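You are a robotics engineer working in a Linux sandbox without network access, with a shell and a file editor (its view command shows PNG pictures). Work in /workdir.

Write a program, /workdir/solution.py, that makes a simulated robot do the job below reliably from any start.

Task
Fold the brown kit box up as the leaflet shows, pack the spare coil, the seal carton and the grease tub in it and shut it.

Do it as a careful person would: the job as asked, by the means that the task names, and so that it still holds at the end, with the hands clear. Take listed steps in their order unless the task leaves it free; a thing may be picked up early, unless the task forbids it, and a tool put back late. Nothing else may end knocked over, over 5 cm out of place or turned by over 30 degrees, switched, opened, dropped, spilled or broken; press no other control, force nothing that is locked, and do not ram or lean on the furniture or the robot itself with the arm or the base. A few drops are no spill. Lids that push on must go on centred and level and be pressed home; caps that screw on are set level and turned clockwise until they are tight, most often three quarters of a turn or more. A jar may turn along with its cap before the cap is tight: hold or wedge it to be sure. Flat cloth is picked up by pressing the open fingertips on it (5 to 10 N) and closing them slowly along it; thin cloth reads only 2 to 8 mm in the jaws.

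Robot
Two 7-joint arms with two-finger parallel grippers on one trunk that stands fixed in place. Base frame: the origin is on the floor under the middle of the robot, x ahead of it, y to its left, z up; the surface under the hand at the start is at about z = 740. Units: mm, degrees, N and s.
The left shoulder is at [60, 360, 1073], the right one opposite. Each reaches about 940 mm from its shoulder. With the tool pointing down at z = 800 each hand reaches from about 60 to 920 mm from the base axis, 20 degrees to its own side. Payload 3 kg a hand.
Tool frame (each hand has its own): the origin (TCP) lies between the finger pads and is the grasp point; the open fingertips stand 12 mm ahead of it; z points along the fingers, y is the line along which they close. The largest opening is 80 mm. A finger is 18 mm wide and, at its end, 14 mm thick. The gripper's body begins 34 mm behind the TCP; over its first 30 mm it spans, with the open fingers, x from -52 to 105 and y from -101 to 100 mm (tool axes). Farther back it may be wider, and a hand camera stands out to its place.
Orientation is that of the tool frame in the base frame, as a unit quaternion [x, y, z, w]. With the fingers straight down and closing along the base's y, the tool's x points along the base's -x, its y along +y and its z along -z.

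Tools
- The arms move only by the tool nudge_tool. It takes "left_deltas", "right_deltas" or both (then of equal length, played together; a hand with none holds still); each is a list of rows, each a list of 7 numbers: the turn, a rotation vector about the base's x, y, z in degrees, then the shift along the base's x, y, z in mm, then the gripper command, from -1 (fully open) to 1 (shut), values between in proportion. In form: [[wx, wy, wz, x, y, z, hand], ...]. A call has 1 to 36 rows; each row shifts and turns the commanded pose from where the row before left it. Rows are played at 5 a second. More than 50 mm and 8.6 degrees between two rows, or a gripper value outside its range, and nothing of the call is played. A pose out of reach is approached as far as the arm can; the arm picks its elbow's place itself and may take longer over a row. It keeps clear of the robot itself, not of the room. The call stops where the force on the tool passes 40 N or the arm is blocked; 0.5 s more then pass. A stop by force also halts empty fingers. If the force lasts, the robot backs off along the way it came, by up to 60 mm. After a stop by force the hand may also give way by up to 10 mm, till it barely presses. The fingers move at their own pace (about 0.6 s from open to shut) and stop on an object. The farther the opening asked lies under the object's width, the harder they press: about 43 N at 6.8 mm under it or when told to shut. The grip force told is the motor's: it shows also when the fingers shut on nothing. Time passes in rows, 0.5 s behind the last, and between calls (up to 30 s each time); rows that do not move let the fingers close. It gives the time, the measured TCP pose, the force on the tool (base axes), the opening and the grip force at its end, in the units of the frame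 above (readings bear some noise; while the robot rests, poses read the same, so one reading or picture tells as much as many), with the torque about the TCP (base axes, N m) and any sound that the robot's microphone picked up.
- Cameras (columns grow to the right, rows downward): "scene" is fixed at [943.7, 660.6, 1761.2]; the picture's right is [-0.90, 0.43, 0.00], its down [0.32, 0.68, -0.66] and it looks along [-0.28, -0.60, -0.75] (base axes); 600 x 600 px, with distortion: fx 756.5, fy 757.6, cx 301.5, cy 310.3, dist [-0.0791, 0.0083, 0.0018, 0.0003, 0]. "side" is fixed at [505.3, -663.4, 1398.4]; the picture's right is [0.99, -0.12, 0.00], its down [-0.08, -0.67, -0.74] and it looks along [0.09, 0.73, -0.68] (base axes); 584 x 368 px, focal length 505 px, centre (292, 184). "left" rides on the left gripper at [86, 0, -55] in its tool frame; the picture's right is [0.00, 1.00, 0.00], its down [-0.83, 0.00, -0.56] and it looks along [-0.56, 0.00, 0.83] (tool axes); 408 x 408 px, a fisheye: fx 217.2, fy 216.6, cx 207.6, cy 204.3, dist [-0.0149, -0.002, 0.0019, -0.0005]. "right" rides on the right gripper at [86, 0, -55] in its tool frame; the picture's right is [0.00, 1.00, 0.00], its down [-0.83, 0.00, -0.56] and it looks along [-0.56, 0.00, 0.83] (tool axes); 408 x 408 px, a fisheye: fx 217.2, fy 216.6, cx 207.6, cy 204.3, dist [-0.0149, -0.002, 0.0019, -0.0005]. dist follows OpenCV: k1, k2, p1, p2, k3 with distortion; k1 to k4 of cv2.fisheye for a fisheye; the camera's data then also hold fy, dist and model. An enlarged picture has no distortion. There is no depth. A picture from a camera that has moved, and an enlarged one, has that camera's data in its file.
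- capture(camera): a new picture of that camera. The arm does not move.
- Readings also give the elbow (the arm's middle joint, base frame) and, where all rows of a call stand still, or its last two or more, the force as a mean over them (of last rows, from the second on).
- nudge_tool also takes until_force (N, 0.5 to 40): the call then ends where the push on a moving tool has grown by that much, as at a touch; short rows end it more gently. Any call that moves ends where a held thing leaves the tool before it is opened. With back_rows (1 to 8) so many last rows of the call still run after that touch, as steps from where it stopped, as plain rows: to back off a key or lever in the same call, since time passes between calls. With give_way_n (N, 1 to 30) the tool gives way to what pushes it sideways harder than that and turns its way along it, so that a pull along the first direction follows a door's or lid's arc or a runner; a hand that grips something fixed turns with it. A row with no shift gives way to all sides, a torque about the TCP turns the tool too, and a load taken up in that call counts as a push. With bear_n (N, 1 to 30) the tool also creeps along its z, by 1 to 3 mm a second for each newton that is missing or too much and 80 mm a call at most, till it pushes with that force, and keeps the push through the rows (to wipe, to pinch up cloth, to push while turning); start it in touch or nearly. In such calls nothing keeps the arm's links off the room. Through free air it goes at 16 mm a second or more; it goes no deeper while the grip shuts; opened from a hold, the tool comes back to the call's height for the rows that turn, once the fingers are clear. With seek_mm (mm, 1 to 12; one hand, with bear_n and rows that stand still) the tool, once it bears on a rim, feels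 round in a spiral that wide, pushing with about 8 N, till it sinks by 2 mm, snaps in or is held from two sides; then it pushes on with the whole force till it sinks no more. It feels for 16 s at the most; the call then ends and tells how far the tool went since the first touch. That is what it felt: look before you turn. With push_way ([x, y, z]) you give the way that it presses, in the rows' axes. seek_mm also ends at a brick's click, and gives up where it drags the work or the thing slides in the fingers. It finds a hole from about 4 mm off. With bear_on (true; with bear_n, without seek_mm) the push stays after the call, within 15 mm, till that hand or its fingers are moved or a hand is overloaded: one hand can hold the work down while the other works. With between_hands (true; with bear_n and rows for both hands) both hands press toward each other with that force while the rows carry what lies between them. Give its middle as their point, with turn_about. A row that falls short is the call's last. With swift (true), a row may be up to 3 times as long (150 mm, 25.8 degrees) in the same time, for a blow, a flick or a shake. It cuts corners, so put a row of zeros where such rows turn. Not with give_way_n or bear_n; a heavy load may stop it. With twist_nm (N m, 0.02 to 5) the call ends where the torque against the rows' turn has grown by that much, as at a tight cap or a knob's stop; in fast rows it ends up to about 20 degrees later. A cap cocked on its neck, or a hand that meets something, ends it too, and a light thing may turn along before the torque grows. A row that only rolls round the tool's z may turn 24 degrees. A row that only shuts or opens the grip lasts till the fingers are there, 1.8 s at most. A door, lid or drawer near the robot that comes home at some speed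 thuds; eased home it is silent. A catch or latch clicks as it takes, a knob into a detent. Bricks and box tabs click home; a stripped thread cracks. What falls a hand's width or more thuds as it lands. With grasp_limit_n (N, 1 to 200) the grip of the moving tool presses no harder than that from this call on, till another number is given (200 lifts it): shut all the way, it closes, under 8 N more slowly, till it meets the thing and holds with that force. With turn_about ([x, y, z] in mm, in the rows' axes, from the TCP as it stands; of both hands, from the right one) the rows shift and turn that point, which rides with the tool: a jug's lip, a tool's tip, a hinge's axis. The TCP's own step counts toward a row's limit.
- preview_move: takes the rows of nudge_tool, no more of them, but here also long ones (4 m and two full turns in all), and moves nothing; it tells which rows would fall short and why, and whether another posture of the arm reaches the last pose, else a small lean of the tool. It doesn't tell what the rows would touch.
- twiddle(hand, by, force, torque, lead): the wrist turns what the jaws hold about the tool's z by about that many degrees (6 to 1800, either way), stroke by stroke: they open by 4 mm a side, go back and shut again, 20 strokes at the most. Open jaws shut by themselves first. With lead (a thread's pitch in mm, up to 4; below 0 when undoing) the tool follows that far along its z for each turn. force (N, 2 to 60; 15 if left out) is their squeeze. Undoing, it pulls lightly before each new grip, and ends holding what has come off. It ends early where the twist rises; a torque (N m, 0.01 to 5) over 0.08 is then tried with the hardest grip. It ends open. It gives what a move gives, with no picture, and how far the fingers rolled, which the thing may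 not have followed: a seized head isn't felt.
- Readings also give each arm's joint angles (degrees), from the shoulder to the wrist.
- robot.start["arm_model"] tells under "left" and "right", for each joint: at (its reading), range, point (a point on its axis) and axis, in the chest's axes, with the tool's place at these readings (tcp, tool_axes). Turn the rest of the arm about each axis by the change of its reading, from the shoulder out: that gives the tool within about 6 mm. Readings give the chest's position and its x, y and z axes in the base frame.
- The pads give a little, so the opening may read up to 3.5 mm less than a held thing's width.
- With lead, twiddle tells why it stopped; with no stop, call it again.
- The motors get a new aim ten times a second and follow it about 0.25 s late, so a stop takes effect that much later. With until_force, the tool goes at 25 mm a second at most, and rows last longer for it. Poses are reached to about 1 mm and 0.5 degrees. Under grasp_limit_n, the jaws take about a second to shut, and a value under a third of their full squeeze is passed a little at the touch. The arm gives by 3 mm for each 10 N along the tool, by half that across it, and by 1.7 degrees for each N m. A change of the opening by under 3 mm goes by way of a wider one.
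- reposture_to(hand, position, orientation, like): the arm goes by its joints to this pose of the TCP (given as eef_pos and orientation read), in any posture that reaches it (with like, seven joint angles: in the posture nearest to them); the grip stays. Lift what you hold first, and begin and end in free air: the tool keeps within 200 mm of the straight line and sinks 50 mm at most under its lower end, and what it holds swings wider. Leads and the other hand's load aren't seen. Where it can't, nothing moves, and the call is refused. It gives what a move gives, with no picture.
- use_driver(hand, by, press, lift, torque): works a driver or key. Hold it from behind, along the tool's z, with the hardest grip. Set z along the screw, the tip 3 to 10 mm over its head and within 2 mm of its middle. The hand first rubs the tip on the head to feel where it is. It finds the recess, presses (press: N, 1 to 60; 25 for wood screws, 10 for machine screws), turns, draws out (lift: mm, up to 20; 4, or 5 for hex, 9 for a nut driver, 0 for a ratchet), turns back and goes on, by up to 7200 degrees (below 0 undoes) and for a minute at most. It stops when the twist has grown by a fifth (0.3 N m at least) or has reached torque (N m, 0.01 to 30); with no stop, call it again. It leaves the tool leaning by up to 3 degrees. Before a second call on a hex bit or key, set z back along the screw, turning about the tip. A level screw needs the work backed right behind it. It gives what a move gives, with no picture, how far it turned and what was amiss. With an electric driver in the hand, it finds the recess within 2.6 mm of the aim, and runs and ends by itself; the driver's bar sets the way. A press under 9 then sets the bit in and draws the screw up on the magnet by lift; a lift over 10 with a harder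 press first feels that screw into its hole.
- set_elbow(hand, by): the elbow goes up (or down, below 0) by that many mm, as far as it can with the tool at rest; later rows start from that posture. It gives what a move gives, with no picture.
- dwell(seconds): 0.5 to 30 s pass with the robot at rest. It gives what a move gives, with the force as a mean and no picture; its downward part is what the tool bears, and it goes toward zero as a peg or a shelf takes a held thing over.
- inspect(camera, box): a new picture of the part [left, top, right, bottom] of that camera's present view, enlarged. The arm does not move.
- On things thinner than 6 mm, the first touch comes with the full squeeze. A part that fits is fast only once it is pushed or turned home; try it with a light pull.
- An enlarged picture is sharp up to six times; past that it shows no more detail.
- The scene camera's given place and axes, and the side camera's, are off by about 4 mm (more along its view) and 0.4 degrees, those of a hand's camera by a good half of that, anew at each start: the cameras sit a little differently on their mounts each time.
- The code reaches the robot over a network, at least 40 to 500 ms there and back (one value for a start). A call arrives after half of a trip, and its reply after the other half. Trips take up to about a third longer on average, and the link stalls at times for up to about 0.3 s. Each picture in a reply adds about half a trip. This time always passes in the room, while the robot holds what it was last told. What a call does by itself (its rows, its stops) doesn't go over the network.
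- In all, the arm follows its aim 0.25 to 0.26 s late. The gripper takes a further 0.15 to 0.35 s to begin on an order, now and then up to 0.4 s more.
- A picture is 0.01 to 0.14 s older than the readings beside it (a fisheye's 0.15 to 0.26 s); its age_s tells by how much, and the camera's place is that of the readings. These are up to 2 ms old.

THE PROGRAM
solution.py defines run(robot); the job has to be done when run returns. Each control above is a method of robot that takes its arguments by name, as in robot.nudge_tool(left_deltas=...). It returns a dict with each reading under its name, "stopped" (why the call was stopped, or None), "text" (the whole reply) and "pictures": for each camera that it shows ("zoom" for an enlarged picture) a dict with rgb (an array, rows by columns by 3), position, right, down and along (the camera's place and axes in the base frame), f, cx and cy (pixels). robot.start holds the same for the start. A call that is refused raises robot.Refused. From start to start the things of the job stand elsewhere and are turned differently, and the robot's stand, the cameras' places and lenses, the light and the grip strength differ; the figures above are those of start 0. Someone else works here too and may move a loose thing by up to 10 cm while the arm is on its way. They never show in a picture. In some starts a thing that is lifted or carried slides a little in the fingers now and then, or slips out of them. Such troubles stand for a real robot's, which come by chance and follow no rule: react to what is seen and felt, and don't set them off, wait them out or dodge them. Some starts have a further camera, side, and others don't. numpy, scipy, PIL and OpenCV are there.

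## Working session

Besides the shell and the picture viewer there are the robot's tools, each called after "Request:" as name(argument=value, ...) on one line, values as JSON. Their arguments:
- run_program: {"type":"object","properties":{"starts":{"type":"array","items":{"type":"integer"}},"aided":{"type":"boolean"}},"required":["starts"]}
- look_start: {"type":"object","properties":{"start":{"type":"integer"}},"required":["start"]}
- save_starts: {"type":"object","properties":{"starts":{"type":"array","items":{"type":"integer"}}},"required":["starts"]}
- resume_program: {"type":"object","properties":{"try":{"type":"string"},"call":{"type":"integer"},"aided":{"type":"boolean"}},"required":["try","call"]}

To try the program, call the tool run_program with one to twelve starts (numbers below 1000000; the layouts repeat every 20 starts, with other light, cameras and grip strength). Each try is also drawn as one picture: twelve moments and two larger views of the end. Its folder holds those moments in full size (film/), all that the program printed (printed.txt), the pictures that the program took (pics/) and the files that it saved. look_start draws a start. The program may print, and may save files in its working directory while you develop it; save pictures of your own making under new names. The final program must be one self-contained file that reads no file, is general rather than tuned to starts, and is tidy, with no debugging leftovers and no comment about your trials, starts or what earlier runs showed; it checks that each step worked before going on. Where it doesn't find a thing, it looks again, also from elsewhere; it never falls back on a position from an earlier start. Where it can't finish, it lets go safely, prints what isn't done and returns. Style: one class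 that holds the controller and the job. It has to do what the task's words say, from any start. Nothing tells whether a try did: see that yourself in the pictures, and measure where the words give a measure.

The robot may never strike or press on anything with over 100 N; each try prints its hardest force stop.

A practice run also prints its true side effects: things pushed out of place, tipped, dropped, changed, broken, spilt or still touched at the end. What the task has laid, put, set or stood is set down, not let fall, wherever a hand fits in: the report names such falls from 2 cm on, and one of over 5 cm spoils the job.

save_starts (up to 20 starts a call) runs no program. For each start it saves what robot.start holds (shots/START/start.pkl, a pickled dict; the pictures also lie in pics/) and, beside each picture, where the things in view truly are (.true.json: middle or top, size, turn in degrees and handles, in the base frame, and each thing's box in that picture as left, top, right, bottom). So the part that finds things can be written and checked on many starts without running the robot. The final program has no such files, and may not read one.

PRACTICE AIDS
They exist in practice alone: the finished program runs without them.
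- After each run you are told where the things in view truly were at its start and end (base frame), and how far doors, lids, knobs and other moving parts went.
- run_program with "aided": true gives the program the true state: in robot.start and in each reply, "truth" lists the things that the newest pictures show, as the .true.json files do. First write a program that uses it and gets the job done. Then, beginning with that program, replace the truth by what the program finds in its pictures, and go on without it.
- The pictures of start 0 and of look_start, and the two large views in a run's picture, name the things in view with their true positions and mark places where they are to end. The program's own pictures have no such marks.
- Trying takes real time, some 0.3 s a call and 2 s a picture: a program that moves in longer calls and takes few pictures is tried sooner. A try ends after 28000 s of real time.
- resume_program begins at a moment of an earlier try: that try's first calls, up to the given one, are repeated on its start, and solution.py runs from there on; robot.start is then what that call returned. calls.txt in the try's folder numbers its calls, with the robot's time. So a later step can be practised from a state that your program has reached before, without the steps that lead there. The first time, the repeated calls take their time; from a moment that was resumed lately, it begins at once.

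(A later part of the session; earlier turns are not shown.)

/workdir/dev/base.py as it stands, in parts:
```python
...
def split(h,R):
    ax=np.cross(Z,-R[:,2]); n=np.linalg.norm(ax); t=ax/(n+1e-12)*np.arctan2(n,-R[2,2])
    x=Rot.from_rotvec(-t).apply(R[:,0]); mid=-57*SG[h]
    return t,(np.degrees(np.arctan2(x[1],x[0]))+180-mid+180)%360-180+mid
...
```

```bash
cd /workdir && head -c 29000 src/d_job.py
```

```text
    # ---------------------------------------------------------------- the job, step by step

    def insist(self, what, done, step, tries=4):
        """Repeats a step till a fresh look shows that it has worked."""
        for _ in range(tries):
            if done():
                return
            try:
                step()
                self.withdraw()
                self.look()
            except InterruptedError:
                self.recover()
                self.look()
        if not done():
            raise RuntimeError('could not ' + what)

    def workplace(self, stage):
        """Where the box's floor is to lie: near the table's edge, but clear of the trunk."""
        from_edge, from_robot = {'folding': (140, 420), 'rearing': (20, 385), 'reared': (20, 335),
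                                 'packing': (80, 400)}[stage]
        return np.array([max(from_robot, self.limits['near'] + from_edge), min(0, self.limits['left'] - 260)])

    def lies_at(self, place):
        return (abs(self.origin[:2] - place) < (10, 18)).all() and abs(self.yaw) < 5

    def drag_blank(self):
        """One stroke of both hands that slides the blank to its workplace and turns it there."""
        start, goal = self.origin, np.r_[self.workplace('folding'), TABLE_Z]
        twist = np.clip(1.3 * self.turn_left(), -50, 50)
        height = dict.fromkeys(HANDS, 12)

        def on_blank(hand, part, turned):
            way = 90 * SIDE[hand] + turned * twist
            spot = start + part * (goal - start) + 58 * level(way) + height[hand] * Z
            return self.local(standing(spot, posture(way, 15, way), 12))

        self.travel({hand: on_blank(hand, -.05, -.5) for hand in HANDS})
        self.move({hand: self.shifted(hand, -8 * Z) for hand in HANDS}, step=2, still=2)
        self.bear(HANDS, 5.5)
        for hand in HANDS:
            height[hand] += self.shifted(hand)[0][2] - on_blank(hand, 0, 0)[0][2]
        self.move({hand: on_blank(hand, 1.06, -.5) for hand in HANDS}, step=5)
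        self.move({hand: [on_blank(hand, 1.06, turned) for turned in np.linspace(-.4, .5, 10)] for hand in HANDS},
                  step=2.7)
        self.move({hand: [self.shifted(hand, k * Z) for k in (2, 4, 8, 30)] for hand in HANDS})
        self.set_frame(goal, self.yaw + .75 * twist)

    def lift_edge(self, hand, hinge, way, length, angle, rotation, hold, force):
        """Presses a finger against the edge of a flat panel and takes the edge up by friction."""
        out = level(way)
        face = foremost(rotation, -out)

        def beside(gap, height):
            return pose(hinge + (length + gap) * out + height * Z, rotation, 0, face)

        def edge(at):
            return (length * cos(at) + HALF * sin(at)) * out + length * sin(at) * Z

        self.travel({hand: beside(6, 14)})
        self.go(hand, beside(4, 5), step=2, still=1)
        self.skim(hand)
        hold()
        self.creep(hand, -out, force, 12)
        marks = [0, *range(6, angle - 1, 8), angle]
        for start, end in zip(marks, marks[1:]):
            ease = out * np.clip((self.force(hand) @ out - force) * .12, -.6, .6)
            self.go(hand, [self.shifted(hand, edge(at) - edge(start) + ease)
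                           for at in np.linspace(start, end, 4)[1:]], step=5, still=2)
            force *= .9
        self.go(hand, self.shifted(hand, (length * (1 - cos(angle)) + 9) * out), step=5)

    def overfold(self, hand, hinge, way, length, angle, rotation):
        """Pushes a raised panel upright and far beyond, as it springs back by some two fifths."""
        out = level(way)
        face = foremost(rotation, -out)

        def at(reach, height):
            return pose(hinge + reach * out + height * Z, rotation, 0, face)

        def behind(fold):
            return at((length - 9) * cos(fold) + HALF * sin(fold),
                      HALF + (length - 9) * sin(fold) - HALF * cos(fold))

        self.travel({hand: at(length + 10, 8)})
        self.go(hand, [at(HALF + length * cos(fold), max(4, length * sin(fold) - 9))
                       for fold in range(25, 91, 5)], step=4)
        self.go(hand, [behind(fold) for fold in np.linspace(95, angle, 14)], step=4, still=2)
        self.wait(5)
        self.go(hand, [behind(fold) for fold in np.linspace(angle - 5, 70, 9)] + [at(28, length - 7)], step=8)

    def crease(self, hand, panel, hinge, way, length, goal, least, lifter, pusher, hold, force=14):
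        """Folds a short panel up so that it rests near the goal angle."""
        hinge, pushes = np.r_[hinge, 0], [goal / .59 + 5]

        def step():
            if self.fold[panel] < 12:
                self.lift_edge(hand, hinge, way, length, 50, lifter, hold, force)
                self.expect(panel, 22)
            else:
                hold()
            self.look(hand)
            if self.fold[panel] < 12:
                return
            if self.fold[panel] > 50:
                pushes.append(pushes[-1] + 1.5 * (goal - self.fold[panel]))
            self.expect(panel, goal)
            self.overfold(hand, hinge, way, length, min(pushes[-1], 172), pusher)

        self.insist('fold the ' + panel, lambda: self.fold[panel] > least, step)

    def fold_side(self, hand):
        side = SIDE[hand]
        self.crease(hand, hand + ' side', (0, 81.5 * side), 90 * side, 43.5, 91, 84,
                    posture(180), posture(90 * side, 8, 90 * side),
                    lambda: self.hold_down(OTHER[hand], (0, -45 * side), posture(-90 * side, 10, -90 * side), 50))

    def fold_ear(self, hand, end):
        """Swings an ear in across the floor. The finger rises as it goes, to keep the ear off the floor."""
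        side, sign = SIDE[hand], {'front': -1, 'back': 1}[end]
        panel, rotation = f'{hand} {end} ear', posture(90 - 90 * sign)

        def behind(fold):
            along = sign * cos(fold) * U - side * sin(fold) * V
            normal = sign * sin(fold) * U + side * cos(fold) * V
            hinge = np.array([66 * sign, 82.7 * side, np.interp(fold, (45, 90, 125), (23, 35, 31))])
            corner = np.array(foremost(rotation, -normal))
            return pose(hinge + 32 * along + HALF * normal, rotation, 0, corner)

        def step():
            if end == 'front':
                self.hold_down(OTHER[hand], (150, -20 * side), posture(0), 78, 20)
            else:
                self.hold_down(OTHER[hand], (-115, 0), posture(180), 78, 20)
            self.look(hand)
            self.travel({hand: behind(-70)})
            self.expect(panel, 40)
            self.go(hand, [behind(fold) for fold in range(-60, 71, 10)], step=7)
            if self.go(hand, [behind(fold) for fold in range(75, 151, 5)], step=4, until_force=8):
                self.wait(3)
                self.expect(panel, 87)
                self.go(hand, [behind(fold) for fold in range(140, 60, -10)], step=7)
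            else:
                self.go(hand, behind(40), step=7)

        self.insist('fold the ' + panel, lambda: self.fold[panel] > 74, step)

    def square_sides(self):
        """Presses both sides upright, which brings the ears down for the front wall to roll over."""
        def beside(gap):
            rotations = {hand: posture(90 * SIDE[hand], 8, 90 * SIDE[hand]) for hand in HANDS}
            return {hand: pose((0, SIDE[hand] * (81.5 + HALF + gap), 30), rotation, 0,
                               foremost(rotation, -SIDE[hand] * V)) for hand, rotation in rotations.items()}

        self.travel(beside(20))
        self.move(beside(4), step=4)
        self.move(beside(-2), step=1, still=5)
        self.move(beside(15), step=4)

    def front_height(self):
        """How high the far edge of the front wall's inner half stands."""
        bends = np.cumsum([self.fold[panel] for panel in ('front wall', 'wall top', 'inner wall')])
        return sin(bends) @ (43.5, 6.1, 44.4)

    def raise_front(self):
        """Breaks the crease of the front wall, so that the wall's far edge stays off the table."""
        hinge, length, rotation = np.array([-69, 42, 0]), 94, posture(90)
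        face = foremost(rotation, U)

        def hold():
            self.hold_down('right', (15, -42), posture(-90, 10, -90), 50)

        def at(reach, height):
            return pose(hinge - reach * U + height * Z, rotation, 0, face)

        if self.front_height() < 8:
            self.lift_edge('left', hinge, 180, length, 38, rotation, hold, 7)
        else:
            hold()
        self.expect('front wall', 18)
        self.travel({'left': at(length + 8, 10)}, 40)
        self.go('left', at(length + 4, 4), step=1.5, still=1)
        self.skim('left')
        self.creep('left', U, 5, 14, .25)
        self.go('left', [at(length * cos(fold) - 1, max(1.5, length * sin(fold) - 16))
                         for fold in range(15, 61, 5)], step=3, still=2)
        self.go('left', self.shifted('left', -55 * U), step=6)

    def roll_front(self):
        """Stands the front wall up and rolls its inner half over the ears, between the open fingers."""
        def outside(fold, gap=0):
            opening = np.interp(fold, (55, 70), (0, 34))
            rotation = posture(90, np.interp(fold, (20, 50), (0, 15)), 180)
            reach = np.interp(fold, (30, 65), (68, 75.4)) + 94 * cos(fold) + gap
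            return pose((-reach, 42, max(5, 94 * sin(fold) - 18)), rotation, opening,
                        foremost(rotation, U, 13 + opening / 2))

        def rolling(fold):
            lean = min(15, (150 - fold) / 3)
            rotation, outer = posture(90, lean, 180), 13 * (fold < 90 - lean)
            crease = -69 * U + 44.9 * Z + 6.1 * steep(90 - min(fold, 80))
            point = crease + (25 - fold / 25 + outer) * steep(90 - fold) + HALF * steep(180 - fold)
            return pose(point + 42 * V, rotation, 34, foremost(rotation, U, 17 + outer))

        self.square_sides()
        self.hold_down('right', (160, -20), posture(0, 15, 0), 78)
        self.look('left')
        self.travel({'left': outside(15, 12)})
        for panel in ('front wall', 'wall top', 'inner wall'):
            self.expect(panel, 90)
        self.go('left', [outside(fold) for fold in range(15, 76, 5)], step=3)
        self.go('left', [rolling(fold) for fold in range(0, 151, 10)], step=3, still=2)
        self.go('left', pose((-64, 42, 18), posture(90), 34), step=2, still=2)
        self.rise('right')
        self.park('right')
        self.go('left', pose((-64, 42, 10), posture(90), 34), step=1, still=2)
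        self.grip('left', 20)
        self.pinch('left', 6, 10.5)
        self.grip('left', 0, 3, grasp_limit_n=20)
        self.clicks = 0
        for _ in range(5):
            self.go('left', self.shifted('left', -2.5 * Z), step=.5, still=2)
            if self.force('left')[2] > 26 or self.clicks > 1:
                break
        self.go('left', self.shifted('left', 2 * Z), step=.5, still=2, grasp_limit_n=9)
        rotation = posture(-90, 12, -90)
        self.travel({'right': standing(np.array([-65, -120, 70]), rotation)})
        self.go('right', standing(np.array([-65, -58, 54]), rotation), step=8)
        self.creep('right', -Z, 30, 20, .3)
        self.rise('right')
        self.park('right')

    def wall_grip(self, opening, tilt, height=13):
        """The left hand astride the front wall of a tray that is reared by `tilt`."""
        return reared(pose((-66, 42, height), posture(90), opening), tilt)

    def seize_front_wall(self, tilt):
        self.park('right')
        self.travel({'left': self.wall_grip(44, tilt, 80)}, 190)
        self.go('left', self.wall_grip(44, tilt), step=8, still=1)
        self.pinch('left', 6, 11.5)

    def slide_tray(self, stage, tilt):
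        """Takes the tray that the left hand holds to a workplace, and sets it straight."""
        self.set_frame(self.workplace(stage), 0)
        self.go('left', self.wall_grip(0, tilt), step=6, swing=2, still=2)

    def fold_back_wall(self):
        """Tips the tray upright over the back wall. It then rests half reared, with the lid flat."""
        self.seize_front_wall(0)
        self.slide_tray('rearing', 0)
        self.expect('back wall', 40)
        self.go('left', [self.wall_grip(0, tilt) for tilt in np.linspace(0, 88, 25)[1:]], still=2)
        self.wait(3)
        self.go('left', [self.wall_grip(0, tilt) for tilt in range(84, 47, -4)], still=2)
        self.slide_tray('reared', 48)
        self.grip('left', 40)
        self.tray_reared = True
        self.go('left', self.wall_grip(40, 48, 75), step=10)
        self.rise('left', 210)

    def fold_wing(self, hand):
        side = SIDE[hand]
        self.crease(hand, hand + ' wing', (198, 77.5 * side), 90 * side, 34.5, WING, 87,
                    posture(0), posture(90 * side, 10, 90 * side),
                    lambda: self.hold_down(OTHER[hand], (200, -48 * side), posture(-90 * side, 15, -90 * side), 40))

    def fold_flap(self):
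        self.crease('right', 'flap', (240.5, -50), 0, 34, FLAP, FLAP - 12, posture(-90, 12, -90), posture(-90, 12, -90),
                    lambda: self.hold_down('left', (190, 45), posture(90, 18, 90), 30, 28), 17)

    def lower_tray(self):
        """Sets the tray back on its floor, wholly on the table."""
        tilt = self.fold['back wall'] * self.tray_reared
        self.seize_front_wall(tilt)
        self.slide_tray('packing', tilt)
        self.go('left', [self.wall_grip(0, at) for at in np.linspace(tilt, 0, 14)[1:]], still=2)
        self.tray_reared = False
        self.unsure.add('back wall')
        self.grip('left', 34)

    def pick_up(self, hand, thing):
        """Grips a thing, the carton by its ends, and lifts it a little; tells where it stood."""
        middle, yaw = self.locate(hand, thing)
        camera = 180 + wrap(yaw + 90, 180 if thing == CARTON else 90) * (thing != TUB)

        def over(height, opening):
            return self.local(pose((*middle, TABLE_Z + height), posture(camera), opening))

        self.travel({hand: over(40, 80)})
        if not self.go(hand, over(8, 80), step=5, until_force=8):
            raise InterruptedError('a finger lands on the ' + thing)
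        self.pinch(hand, SIZE[thing][1 - (thing == CARTON)] - 5, SIZE[thing][0] + 4, 20)
        self.carrier = hand
        self.rise(hand, 60)

    def set_down(self, hand, thing, route):
        """Carries a thing along poses that end just above its place, lowers it till it stands, lets go."""
        for goal in route:
            self.travel({hand: goal}, goal[0][2])
            if self.width(hand) < SIZE[thing][1] - 8:
                self.carrier = None
                raise InterruptedError('the ' + thing + ' has slipped out')
        self.go(hand, self.shifted(hand, (30 - self.where(hand)[2]) * Z), step=8)
        self.put_down(hand)
        self.rise(hand, 110)

    def hand_for(self, thing):
        return 'left' if self.things[thing][1] > self.workplace('folding')[1] else 'right'

    def turn_left(self):
        """How far the blank has still to turn. If it lies the wrong way round, its lid goes by the right."""
        return wrap(-self.yaw - 40) + 40

    def room(self, spots):
        """How far these spots are from where the blank will sweep and the hands will work."""
        place = self.workplace('folding')
        start, end = self.origin[:2], place
        sweep = ([(start + k * (end - start), self.yaw) for k in np.linspace(0, 1, 12)]
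                 + [(end, self.yaw + k * self.turn_left()) for k in np.linspace(0, 1, 30)])
        gaps = [abs(spots[:, 1] - place[1]) - 150]
        for middle, yaw in sweep:
            u, v = turn(Z, -yaw)[:2, :2] @ (spots - middle).T
            gaps.append(np.min([np.hypot(np.maximum(abs(u - mid) - length, 0), np.maximum(abs(v) - width, 0))
                                for mid, length, width in ((56, 219, 80), (50, 172, 125))], axis=0))
        return np.min(gaps, axis=0)

    def in_the_way(self, thing):
        return self.room(self.things[thing][None])[0] < 45

    def move_aside(self, thing):
        hand, limits = self.hand_for(thing), self.limits
        spots = np.mgrid[limits['near'] + 40:limits['near'] + 400:10,
                         limits['right'] + 35:limits['left'] - 35:5].reshape(2, -1).T
        cost = np.linalg.norm(spots - self.things[thing], axis=1) + 20 * np.maximum(62 - self.room(spots), 0)
        for other in SIZE.keys() - {thing}:
            cost += 20 * np.maximum(110 - np.linalg.norm(spots - self.things[other], axis=1), 0)
        cost += 20 * np.maximum(SIDE[hand] * (self.workplace('folding')[1] - spots[:, 1]), 0)
        cost += 20 * np.maximum(abs(spots[:, 0] - 500) - 200, 0)
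        spot = spots[cost.argmin()]
        self.park(OTHER[hand])
        self.pick_up(hand, thing)
        self.set_down(hand, thing, [self.local(pose((*spot, TABLE_Z + 48), posture(180)))])
        self.things[thing] = spot

    def pack(self, thing):
        hand = self.hand_for(thing)
        u, v = PLACE[thing]
        self.park(OTHER[hand])
        self.pick_up(hand, thing)
        beside = self.where(hand)[1]
        self.set_down(hand, thing, [pose((u, beside, 72), posture(180)), pose((u, v, 72), posture(180))])
        self.things[thing] = (self.origin + self.axes @ (u, v, 0))[:2]

    def is_packed(self, thing):
        u, v, _ = self.axes.T @ (np.r_[self.things[thing], 0] - self.origin)
        return abs(u) < 55 and abs(v) < 60

    def shut_lid(self):
        """The right hand swings the lid over; the left steadies the tray, then guides the flap in."""
        slant = posture(180, 35, 180)

        def on_lid(angle):
            wall = min(angle, 90)
            rotation = posture(0, np.interp(angle, (35, 60, 80, 130), (7, 15, 15, 40)), 0)
            root, normal = 69 * U + HALF * Z + 43.5 * steep(wall), steep(angle - 90)
            nose = foremost(rotation, -normal, 0)
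            if angle < 75:
                return pose(root + 129 * steep(angle) + HALF * normal + 14 * rotation[:, 2], rotation, 50, nose)
            reach = np.interp(angle, (75, 120, 150), (108, 90, 65))
            return pose(root + reach * steep(angle) + HALF * normal, rotation, 50, nose)

        def astride(height, opening):
            return pose((-28, 81.5, 25) + height * steep(125), slant, opening)

        def ahead(u, z):
            return pose((u, 0, z), slant, 50, foremost(slant, U, 0))

        def behind(u, z):
            rotation = posture(0, 40, 0)
            return pose((u, 0, z), rotation, 50, foremost(rotation, -U, 0))

        def on_flap(lid, flap, gap=0):
            u, _, z = (69 * U + 44.9 * Z + 128 * steep(lid) + 17 * steep(lid + flap)
                       + (HALF + gap) * steep(lid + flap - 90))
            return ahead(u, z)

        start, flap = self.fold['back wall'] - 3, self.fold['flap']
        position, rotation, opening = on_lid(start)
        self.travel({'left': astride(50, 30), 'right': (position + 16 * U, rotation, opening)}, 165)
        self.go('left', astride(0, 30), step=6, still=1)
        self.pinch('left', 1, 5)
        self.go('right', [on_lid(angle) for angle in np.linspace(start, 120, 30)], step=8, still=2)
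        self.grip('left', 22)
        self.go('left', [astride(45, 22), ahead(-100, 75), ahead(-90, 40)], step=12)
        self.go('left', ahead(-71, 38), step=2)
        self.go('right', [on_lid(angle) for angle in range(123, 158, 2)], step=4, still=2)
        if flap < 90:
            self.go('left', [ahead(-100, 42), ahead(-100, 112), on_flap(155, flap, 10)], step=8)
            self.go('left', on_flap(155, flap, -1), step=2, still=1)
            self.go('right', [self.shifted('right', 14 * steep(65)), behind(88, 70), behind(80, 38)], step=8)
            self.go('right', behind(70.4, 38), step=2, still=1)
            for lid, flap in ((156, 85), (158, 105), (161, 112), (165, 112), (168, 106)):
                self.go('left', on_flap(lid, flap), step=1.2, still=1)
            position, rotation, opening = on_lid(166)
            self.go('right', [behind(82, 40), behind(85, 75), (position + 15 * Z, rotation, opening)], step=8)
            self.go('right', on_lid(168), step=2, still=1)
            self.go('left', self.shifted('left', (-25, 0, 6)), step=2, still=1)
        for angle in range(159 if flap == self.fold['flap'] else 171, 190, 3):
            self.go('right', on_lid(angle), step=1, still=2)
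            if self.force('right')[2] > 15:
                break
        self.wait(3)
        for panel in ('back wall', 'lid', 'flap'):
            self.expect(panel, 90)
        self.go('left', self.shifted('left', -20 * U), step=5)
        self.rise('right')
        self.rise('left')

    def fold_box(self):
        for hand in HANDS[::-1]:
            self.fold_side(hand)
        for hand in HANDS:
            for end in ('back', 'front'):
                self.fold_ear(hand, end)
        self.insist('raise the front wall', lambda: self.front_height() > 18, self.raise_front)
        self.insist('lock the front wall', lambda: self.clicks > 0 and self.fold['front wall'] > 80,
                    self.roll_front, 1)
        self.insist('fold the back wall', lambda: self.fold['back wall'] > 25, self.fold_back_wall, 2)
        for hand in HANDS:
            self.fold_wing(hand)
        self.fold_flap()
        self.insist('set the tray down', lambda: not self.tray_reared and self.lies_at(self.workplace('packing')),
                    self.lower_tray)

    def work(self):
        self.survey()
        for thing in SIZE:
            self.insist('clear the ' + thing + ' away', lambda: not self.in_the_way(thing),
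                        lambda: self.move_aside(thing))
        self.look()
        self.insist('lay the blank straight', lambda: self.lies_at(self.workplace('folding')), self.drag_blank, 12)
        self.calibrate()
        self.look()
        self.fold_box()
        for thing in SIZE:
            self.insist('pack the ' + thing, lambda: self.is_packed(thing), lambda: self.pack(thing))
        self.insist('shut the lid', lambda: self.fold['lid'] > 80, self.shut_lid, 1)

    def run(self):
        try:
            self.work()
        except (RuntimeError, InterruptedError, self.robot.Refused) as trouble:
            print('The job is not done:', trouble)
            self.withdraw()


def run(robot):
    KitBoxJob(robot).run()
```

```bash
cd /workdir && cat dev/cam.py dev/mont.py dev/fails.sh; for d in runs/04[0-6]*; do echo -n "$d:$(ls $d/*.pkl 2>/dev/null | wc -l) "; done; ls runs/046_start140; nproc; free -g
```

```text
import numpy as np, cv2
def project(pic,P):
    d=np.asarray(P,float)-pic['position']
    x,y,z=d@pic['right'],d@pic['down'],d@pic['along']
    m=pic.get('model'); k=pic.get('dist')
    if m=='fisheye':
        r=np.hypot(x,y)+1e-9; t=np.arctan2(r,z)
        s=t*(1+k[0]*t**2+k[1]*t**4+k[2]*t**6+k[3]*t**8)/r
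        a,b=x*s,y*s
    else:
        a,b=x/z,y/z
        if k is not None:
            r2=a*a+b*b; s=1+k[0]*r2+k[1]*r2**2+k[4]*r2**3
            a,b=a*s+2*k[2]*a*b+k[3]*(r2+2*a*a),b*s+k[2]*(r2+2*b*b)+2*k[3]*a*b
    return np.stack([pic['f']*a+pic['cx'],pic.get('fy',pic['f'])*b+pic['cy']],-1)
def ortho(pic,c,yaw,us,vs,z,off=-0.5):
    U,V=np.meshgrid(us,vs); a=np.radians(yaw)
    P=np.stack([c[0]+U*np.cos(a)-V*np.sin(a),c[1]+U*np.sin(a)+V*np.cos(a),U*0+z],-1)
    q=(project(pic,P)+off).astype(np.float32)
    return cv2.remap(pic['rgb'],q[...,0],q[...,1],cv2.INTER_CUBIC)
import sys,glob
from PIL import Image, ImageDraw
import os
# usage: mont.py cols size files...
cols=int(sys.argv[1]); sz=int(sys.argv[2]); fs=sys.argv[3:]
rows=(len(fs)+cols-1)//cols
W=Image.new('RGB',(cols*sz,rows*sz))
for j,f in enumerate(fs):
    im=Image.open(f).convert('RGB'); k=sz/max(im.size); im=im.resize((int(im.width*k),int(im.height*k)),Image.LANCZOS)
    ImageDraw.Draw(im).text((3,3),os.path.basename(f)[:-4],fill=(255,0,0))
    W.paste(im,((j%cols)*sz,(j//cols)*sz))
W.save('/tmp/m.png')
#!/bin/bash
for d in "$@"; do echo == $d; grep -E '!!|AGAIN|not done|Error' $d/log.txt | grep -v '!! stopped\|!! out of\|!! the arm' | sed -e 's/the force on the tool passed its limit at//' -e 's/(the readings are.*now the m//' -e 's/ J [-0-9, ]*//' -e 's/array//g' -e 's/  */ /g' | cut -c1-190; done
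runs/040_start13:0 runs/040_start14:0 runs/040_start18:13 runs/040_start2:30 runs/040_start4:0 runs/040_start60:37 runs/041_start11:1 runs/041_start22:1 runs/041_start3:1 runs/041_start9:1 runs/042_start16:1 runs/042_start17:1 runs/042_start6:1 runs/043_start100:24 runs/043_start21:41 runs/043_start23:25 runs/043_start33:22 runs/043_start38:11 runs/043_start80:23 runs/044_start120:40 runs/044_start41:35 runs/044_start43:36 runs/044_start53:21 runs/044_start58:51 runs/045_start42:1 runs/046_start140:47 runs/046_start61:33 runs/046_start63:16 runs/046_start73:30 b_after.png
calls.txt
d_30.png
film
film.png
log.txt
pics
printed.txt
solution.py
v001_table.pkl
v002_thing.pkl
v003_box.pkl
v004_box.pkl
v005_box.pkl
v006_box.pkl
v007_mount.pkl
v008_box.pkl
v009_box.pkl
v010_box.pkl
v011_box.pkl
v012_box.pkl
v013_box.pkl
v014_box.pkl
v015_box.pkl
v016_box.pkl
v017_box.pkl
v018_box.pkl
v019_box.pkl
v020_box.pkl
v021_box.pkl
v022_box.pkl
v023_box.pkl
v024_box.pkl
v025_box.pkl
v026_box.pkl
v027_box.pkl
v028_box.pkl
v029_box.pkl
v030_box.pkl
v031_box.pkl
v032_box.pkl
v033_thing.pkl
v034_box.pkl
v035_thing.pkl
v036_box.pkl
v037_thing.pkl
v038_box.pkl
v039_thing.pkl
v040_box.pkl
v041_thing.pkl
v042_box.pkl
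v043_thing.pkl
v044_box.pkl
v045_box.pkl
v046_box.pkl
v047_box.pkl
2
               total        used        free      shared  buff/cache   available
Mem:               3           0           3           0           0           3
Swap:              0           0           0
```

```bash
cd /workdir && python3 -c "
import pickle,glob,numpy as np,cv2
fs=sorted(glob.glob('runs/046_start140/v*.pkl'))
ims=[]
for f in fs:
    d=pickle.load(open(f,'rb'))
    for p in d['pics']:
        im=p['rgb'][:,:,::-1].copy(); cv2.putText(im,f[-14:-4]+p['hand'][0],(5,15),0,.5,(0,0,255),1); ims.append(im)
print(len(ims), d.keys(), {k:(v if k!='rgb' else v.shape) for k,v in p.items()})
print(d['T'])
sel=ims[0:40:3][:12]
cv2.imwrite('/tmp/m.png',np.vstack([np.hstack(sel[i:i+4]) for i in range(0,12,4)]))
"
```

```text
79 dict_keys(['kind', 'pics', 'T', 'pose', 'origin', 'yaw', 'fold', 'unsure', 'reared', 'things']) {'position': array([ 467.2, -256.5,  992.3]), 'right': array([-1.    , -0.0039, -0.0027]), 'down': array([-0.0046,  0.7177,  0.6964]), 'along': array([-0.0008,  0.6963, -0.7177]), 'f': 217.2, 'cx': 207.6, 'cy': 204.3, 'fy': 216.6, 'dist': array([-0.0149, -0.002 ,  0.0019, -0.0005]), 'model': 'fisheye', 'age_s': 0.246, 'rgb': (408, 408, 3), 'hand': 'right', 'tool': (array([ 466.7, -162.9,  952. ]), array([[ 0.0044735 , -0.999987  ,  0.00244518],
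       [-0.98462015, -0.00397767,  0.17466349],
       [-0.17465149, -0.00318893, -0.98462515]]))}
{'': {'name': 'brown kit box', 'centre': [427.0, 7.0, 741.0], 'size': [163.0, 138.0, 3.0], 'yaw': -87.0, 'tilt': 0, 'foot_top_z': [740.0, 743.0]}, 'spare coil': {'name': 'spare coil', 'centre': [458.0, 43.0, 757.0], 'size': [36.0, 44.0, 28.0], 'yaw': 94.0, 'tilt': 0, 'foot_top_z': [743.0, 771.0]}, 'inside': {'name': 'brown kit box inside', 'top': [429.0, 7.0, 743.0], 'size': [136.0, 101.0], 'yaw': -87.0}, 'seal carton': {'name': 'seal carton', 'centre': [404.0, 5.0, 756.0], 'size': [60.0, 40.0, 26.0], 'yaw': 94.0, 'tilt': 0, 'foot_top_z': [743.0, 769.0]}, 'grease tub': {'name': 'grease tub', 'centre': [462.0, -27.0, 756.0], 'size': [44.0, 44.0, 27.0], 'yaw': -140.0, 'tilt': 180, 'foot_top_z': [743.0, 770.0]}, 'right back ear': {'name': 'brown kit box right back ear', 'centre': [496.0, -46.0, 763.0], 'handles': [[495.0, -28.0, 759.0]], 'moves': 'turns', 'axis': [0.0, 0.0, 1.0], 'pivot': [497.0, -71.0, 764.0], 'now': 89.3, 'shut_open': [90.0, 0.0]}, 'right wing': {'name': 'brown kit box right lid wing', 'centre': [437.0, -69.0, 765.0], 'handles': [[428.0, -68.0, 754.0]], 'moves': 'turns', 'axis': [1.0, 0.06, 0.05], 'pivot': [438.0, -69.0, 781.0], 'now': 93.4, 'shut_open': [90.0, 0.0]}, 'sprue bush': {'name': 'sprue bush', 'centre': [628.0, 407.0, 761.0], 'size': [22.0, 22.0, 34.0], 'yaw': -90.0, 'tilt': 0, 'foot_top_z': [744.0, 777.0]}, 'locating ring': {'name': 'locating ring', 'centre': [538.0, 402.0, 745.0], 'size': [42.0, 42.0, 11.0], 'yaw': 90.0, 'tilt': 0, 'foot_top_z': [740.0, 751.0]}, 'right side': {'name': 'brown kit box right side', 'centre': [432.0, -74.0, 763.0], 'moves': 'turns', 'axis': [-1.0, -0.06, 0.0], 'pivot': [432.0, -74.0, 741.0], 'now': 89.8, 'shut_open':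 [90.0, 0.0]}, 'left front ear': {'name': 'brown kit box left front ear', 'centre': [358.0, 58.0, 763.0], 'handles': [[359.0, 37.0, 754.0]], 'moves': 'turns', 'axis': [0.0, 0.0, 1.0], 'pivot': [357.0, 85.0, 764.0], 'now': 89.5, 'shut_open': [90.0, 0.0]}, 'lifting eye': {'name': 'lifting eye', 'centre': [688.0, 407.0, 773.0], 'size': [35.0, 19.0, 51.0], 'yaw': -90.0, 'tilt': 0, 'foot_top_z': [747.0, 798.0]}, 'left side': {'name': 'brown kit box left side', 'centre': [422.0, 89.0, 763.0], 'moves': 'turns', 'axis': [1.0, 0.06, 0.0], 'pivot': [422.0, 88.0, 741.0], 'now': 89.7, 'shut_open': [90.0, 0.0]}, 'back wall': {'name': 'brown kit box back wall', 'centre': [497.0, 11.0, 763.0], 'moves': 'turns', 'axis': [0.06, -1.0, 0.0], 'pivot': [496.0, 11.0, 741.0], 'now': 87.3, 'shut_open': [90.0, 0.0]}, 'lid': {'name': 'brown kit box lid', 'centre': [434.0, 7.0, 781.0], 'moves': 'turns', 'axis': [0.06, -1.0, 0.0], 'pivot': [498.0, 11.0, 784.0], 'now': 95.7, 'shut_open': [90.0, 0.0]}, 'spacer block': {'name': 'spacer block', 'centre': [443.0, 457.0, 757.0], 'size': [24.0, 58.0, 34.0], 'yaw': -90.0, 'tilt': 0, 'foot_top_z': [740.0, 774.0]}, 'right front ear': {'name': 'brown kit box right front ear', 'centre': [364.0, -51.0, 763.0], 'handles': [[363.0, -30.0, 759.0]], 'moves': 'turns', 'axis': [0.0, 0.0, -1.0], 'pivot': [366.0, -78.0, 764.0], 'now': 89.5, 'shut_open': [90.0, 0.0]}, 'front wall': {'name': 'brown kit box front wall', 'centre': [358.0, 3.0, 763.0], 'moves': 'turns', 'axis': [-0.06, 1.0, 0.0], 'pivot': [358.0, 3.0, 741.0], 'now': 89.4, 'shut_open': [90.0, 0.0]}, 'wall top': {'name': 'brown kit box wall top', 'centre': [361.0, 3.0, 785.0], 'moves': 'turns', 'axis': [-0.06, 1.0, 0.0], 'pivot': [358.0, 3.0, 784.0], 'now': 84.3, 'shut_open': [90.0, 0.0]}, 'inner wall': {'name':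 'brown kit box inner wall', 'centre': [365.0, 4.0, 764.0], 'handles': [[365.0, 4.0, 751.0]], 'moves': 'turns', 'axis': [-0.06, 1.0, 0.0], 'pivot': [364.0, 3.0, 785.0], 'now': 95.1, 'shut_open': [90.0, 0.0]}, 'left back ear': {'name': 'brown kit box left back ear', 'centre': [490.0, 68.0, 763.0], 'handles': [[491.0, 50.0, 754.0]], 'moves': 'turns', 'axis': [0.0, 0.0, -1.0], 'pivot': [488.0, 92.0, 764.0], 'now': 89.3, 'shut_open': [90.0, 0.0]}, 'left wing': {'name': 'brown kit box left lid wing', 'centre': [428.0, 83.0, 765.0], 'handles': [[419.0, 82.0, 754.0]], 'moves': 'turns', 'axis': [-1.0, -0.06, -0.05], 'pivot': [430.0, 84.0, 781.0], 'now': 94.3, 'shut_open': [90.0, 0.0]}, 'core insert': {'name': 'core insert', 'centre': [538.0, 465.0, 751.0], 'size': [24.0, 24.0, 22.0], 'yaw': -90.0, 'tilt': 0, 'foot_top_z': [740.0, 762.0]}, 'flap': {'name': 'brown kit box lid flap', 'centre': [369.0, 4.0, 761.0], 'handles': [[369.0, 4.0, 751.0]], 'moves': 'turns', 'axis': [0.06, -1.0, 0.0], 'pivot': [370.0, 4.0, 778.0], 'now': 83.4, 'shut_open': [90.0, 0.0]}, 'leaflet': {'name': 'leaflet', 'centre': [940.0, 20.0, 873.0], 'size': [420.0, 193.0, 265.0], 'yaw': -82.0, 'tilt': 0, 'foot_top_z': [740.0, 1005.0]}, 'pin holder': {'name': 'pin holder', 'centre': [658.0, 467.0, 754.0], 'size': [170.0, 104.0, 28.0], 'yaw': -90.0, 'tilt': 0, 'foot_top_z': [740.0, 768.0]}, 'return spring': {'name': 'return spring', 'centre': [688.0, 467.0, 769.0], 'size': [15.0, 15.0, 22.0], 'yaw': -90.0, 'tilt': 0, 'foot_top_z': [758.0, 780.0]}, 'guide pillar': {'name': 'guide pillar', 'centre': [628.0, 467.0, 761.0], 'size': [12.0, 12.0, 34.0], 'yaw': -90.0, 'tilt': 0, 'foot_top_z': [744.0, 778.0]}}
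```

View /tmp/m.png

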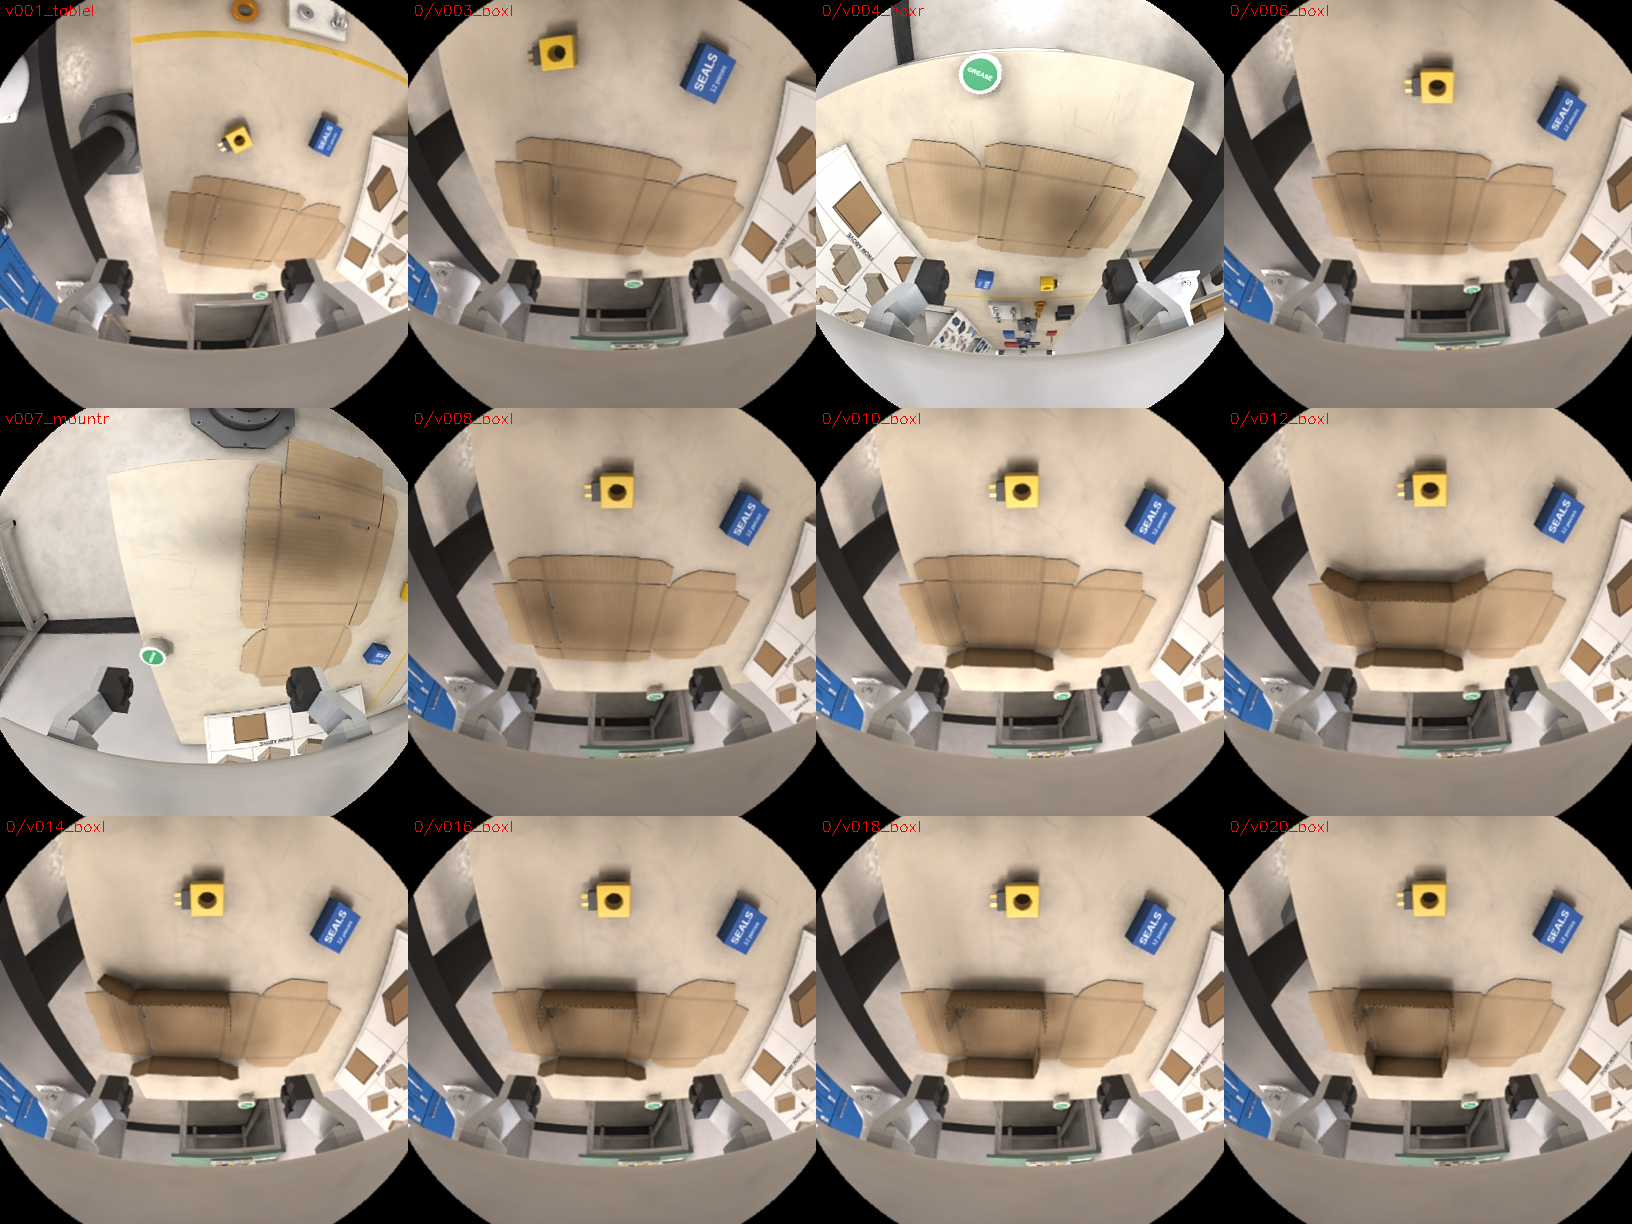

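```bash
cd /workdir && cat > dev/pm.py <<'E'
import pickle,sys,numpy as np,cv2
# usage: pm.py cols file[:idx]...
cols=int(sys.argv[1]); ims=[]
for a in sys.argv[2:]:
    f,_,i=a.partition(':'); d=pickle.load(open(f,'rb'))
    for k,p in enumerate(d['pics']):
        if i and k!=int(i): continue
        im=p['rgb'][:,:,::-1].copy(); cv2.putText(im,f.split('start')[-1][:-4]+p['hand'][0],(5,15),0,.5,(0,0,255),1); ims.append(im)
while len(ims)%cols: ims.append(0*ims[0])
cv2.imwrite('/tmp/m.png',np.vstack([np.hstack(ims[i:i+cols]) for i in range(0,len(ims),cols)]))
E
D=runs/046_start140; python3 dev/pm.py 4 $D/v022_box.pkl $D/v024_box.pkl $D/v026_box.pkl:0 $D/v028_box.pkl:0 $D/v031_box.pkl $D/v033_thing.pkl $D/v044_box.pkl:1 $D/v046_box.pkl; grep -n '##\|!!' $D/log.txt | cut -c1-150 | tail -32
```

```text
1:4 ## clear the spare coil away J 19,-15,2,140,1,55,-70 14,-15,7,140,2,56,-71 | | d0,0,0 
2:38 ## lay the blank straight J 4,13,18,123,8,42,-75 13,8,0,127,14,43,-86 | | d0,0,0 
3:61 ## lay the blank straight AGAIN J -2,1,22,137,15,39,-81 13,1,7,138,15,39,-82 | | d0,0,0 
4:95 ## fold the right side J -6,2,26,136,14,39,-80 4,2,16,137,14,39,-81 | | d0,0,0 
16:176 ## fold the left side J -8,2,28,137,14,38,-81 13,2,7,137,15,39,-82 | | d0,0,0 
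28:256 ## fold the left back ear J -3,2,23,136,14,39,-81 14,2,5,137,15,40,-82 | | d0,0,0 
32:295 ## fold the left front ear J -30,3,50,136,11,39,-79 24,2,-5,137,15,39,-82 | | d0,0,0 
37:336 ## fold the right back ear J -14,3,34,136,12,39,-79 22,2,-3,136,15,39,-82 | | d0,0,0 
41:375 ## fold the right front ear J -2,2,22,136,14,39,-80 -16,2,36,136,13,39,-80 | | d0,0,0 
45:416 ## raise the front wall J -6,2,26,136,13,39,-80 -3,2,22,136,14,39,-81 | | d0,0,0 
50:504 ## raise the front wall AGAIN J -5,2,25,136,13,39,-80 -6,2,26,137,13,39,-81 | | d0,0,0 
53:552 ## lock the front wall J 6,2,13,136,14,39,-81 -6,2,26,136,13,39,-80 | | d0,0,0 
66:660 ## fold the back wall J 1,3,19,136,14,39,-81 -0,2,20,136,13,39,-80 | | d0,0,0 
70:700 ## fold the left wing J -9,-20,38,157,34,40,-89 7,-18,21,157,26,37,-82 | | d0,0,0 t39 
82:777 ## fold the right wing J -13,-21,41,156,36,41,-90 5,-18,23,157,26,38,-83 | | d0,0,0 t38 
94:861 ## fold the flap J -13,-21,41,156,36,41,-91 5,-18,22,157,26,38,-83 | | d0,0,0 t38 
107:943 ## set the tray down J -15,-22,44,156,38,42,-92 6,-18,22,157,26,37,-83 | | d0,0,0 t38 
108:968 ## pack the grease tub J -0,-8,24,148,20,37,-82 4,-8,19,148,20,37,-82 | | d0,0,0 
109:985 !! the grease tub has slipped out w=80.3,15.9 | | d0,0,0 
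110:1001 ## pack the grease tub AGAIN J 23,-8,0,148,15,37,-79 23,-7,0,148,16,37,-79 | | d0,0,0 
112:1021 !! the grease tub has slipped out w=80.3,5.4 | | d-4,-0,2 
113:1038 ## pack the grease tub AGAIN J 19,-7,4,148,17,37,-80 23,-7,0,148,15,37,-78 | | d0,0,0 
114:1047 !! a finger lands on the grease t w=80.3,79.9 | | d0,1,0 
115:1062 ## pack the grease tub AGAIN J 23,-8,0,149,15,37,-79 24,-8,-0,148,15,36,-79 | | d0,0,0 
116:1094 ## pack the spare coil J 23,-8,-0,149,16,37,-79 23,-8,0,148,16,37,-79 | | d0,0,0 
117:1125 ## pack the seal carton J 28,-8,-5,149,14,36,-78 24,-8,-0,149,16,36,-79 | | d0,0,0 
118:1159 ## shut the lid J 50,-10,-29,150,8,36,-74 24,-8,0,148,15,37,-79 | | d0,0,0 
```

View /tmp/m.png

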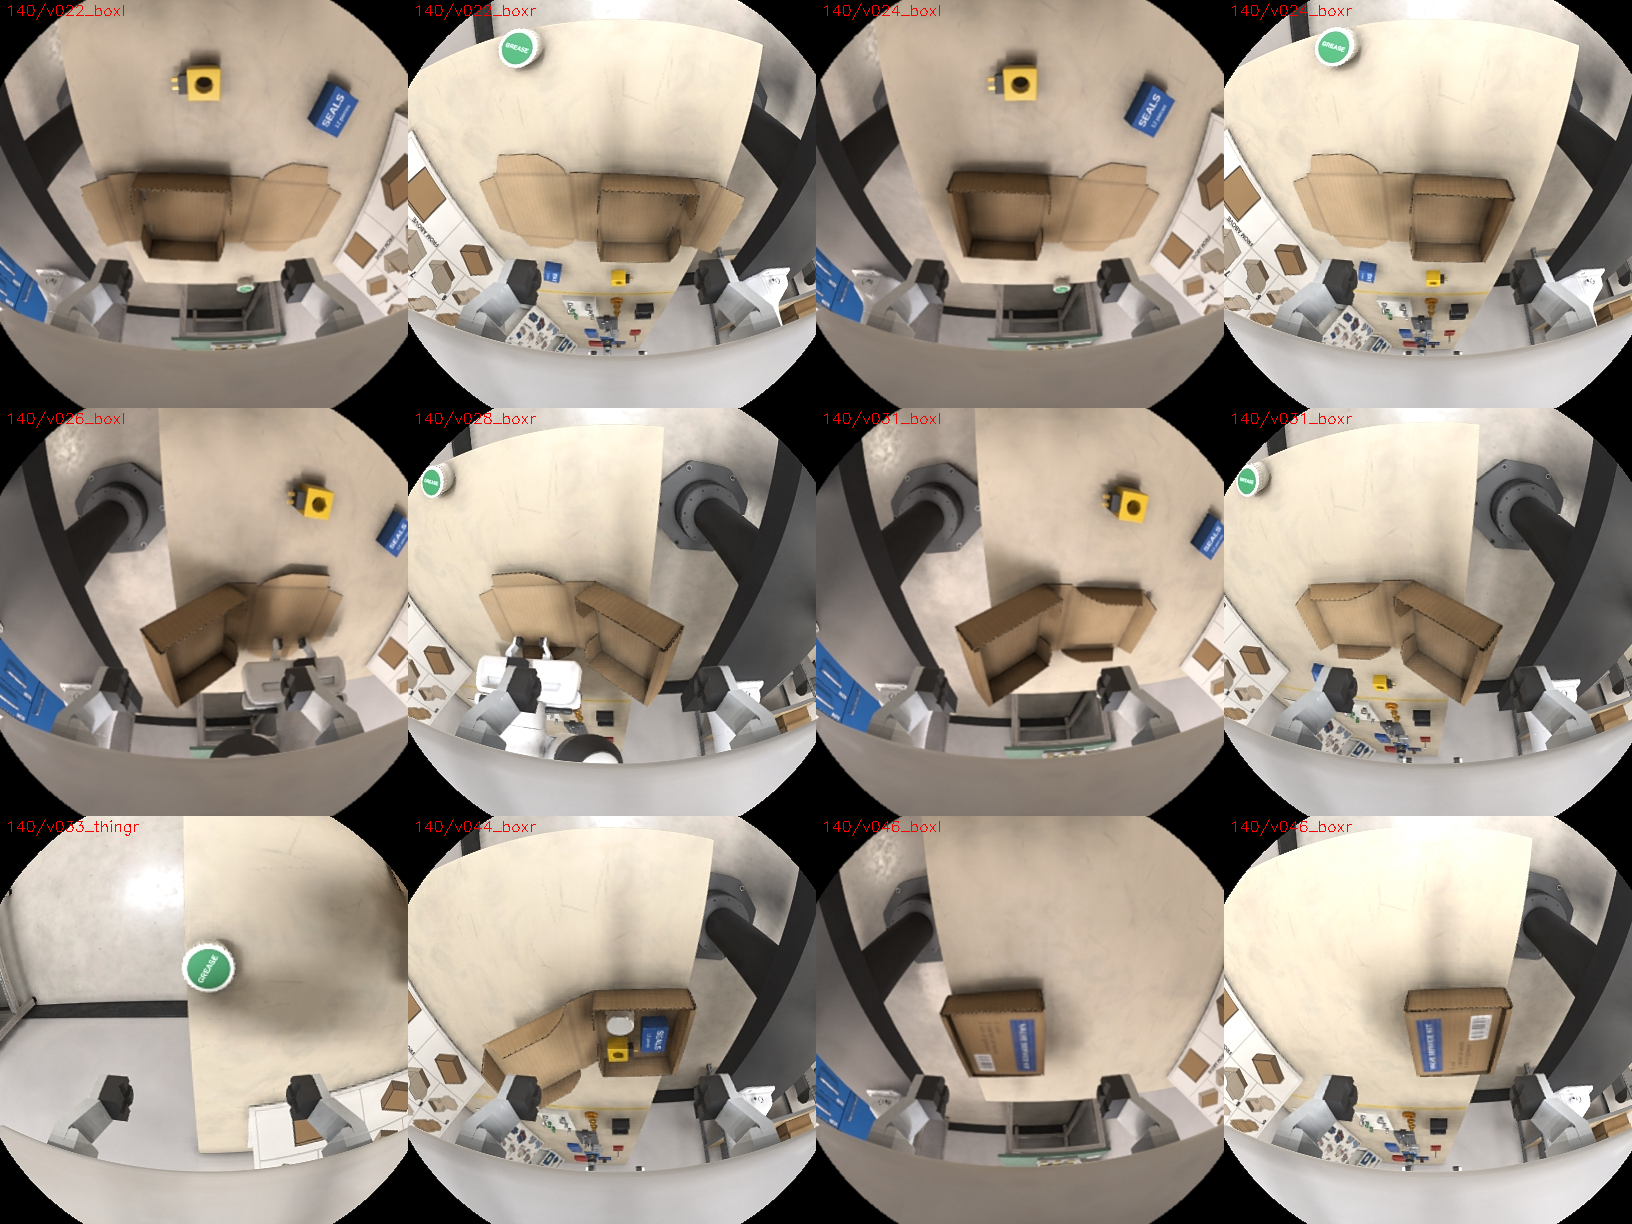

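```bash
cd /workdir && python3 -c "
import pickle,numpy as np,cv2
rows=[]
for f,i in (('runs/046_start140/v018_box.pkl',0),('runs/046_start140/v018_box.pkl',1),('runs/044_start58/v027_box.pkl',0)):
    d=pickle.load(open(f,'rb')); p=d['pics'][min(i,len(d['pics'])-1)]
    im=p['rgb'][140:290,90:320].astype(np.float32)
    L=np.log(im+4); w=L[...,0]-L[...,2]
    a=cv2.resize(im[:,:,::-1].astype(np.uint8),None,fx=3.4,fy=3.4,interpolation=cv2.INTER_CUBIC)
    b=cv2.resize(np.clip(w*220,0,255).astype(np.uint8),None,fx=3.4,fy=3.4,interpolation=cv2.INTER_NEAREST)
    rows.append(np.hstack([a,np.dstack([b]*3)]))
cv2.imwrite('/tmp/m.png',np.vstack(rows))
"
```

```text
(no output)
```

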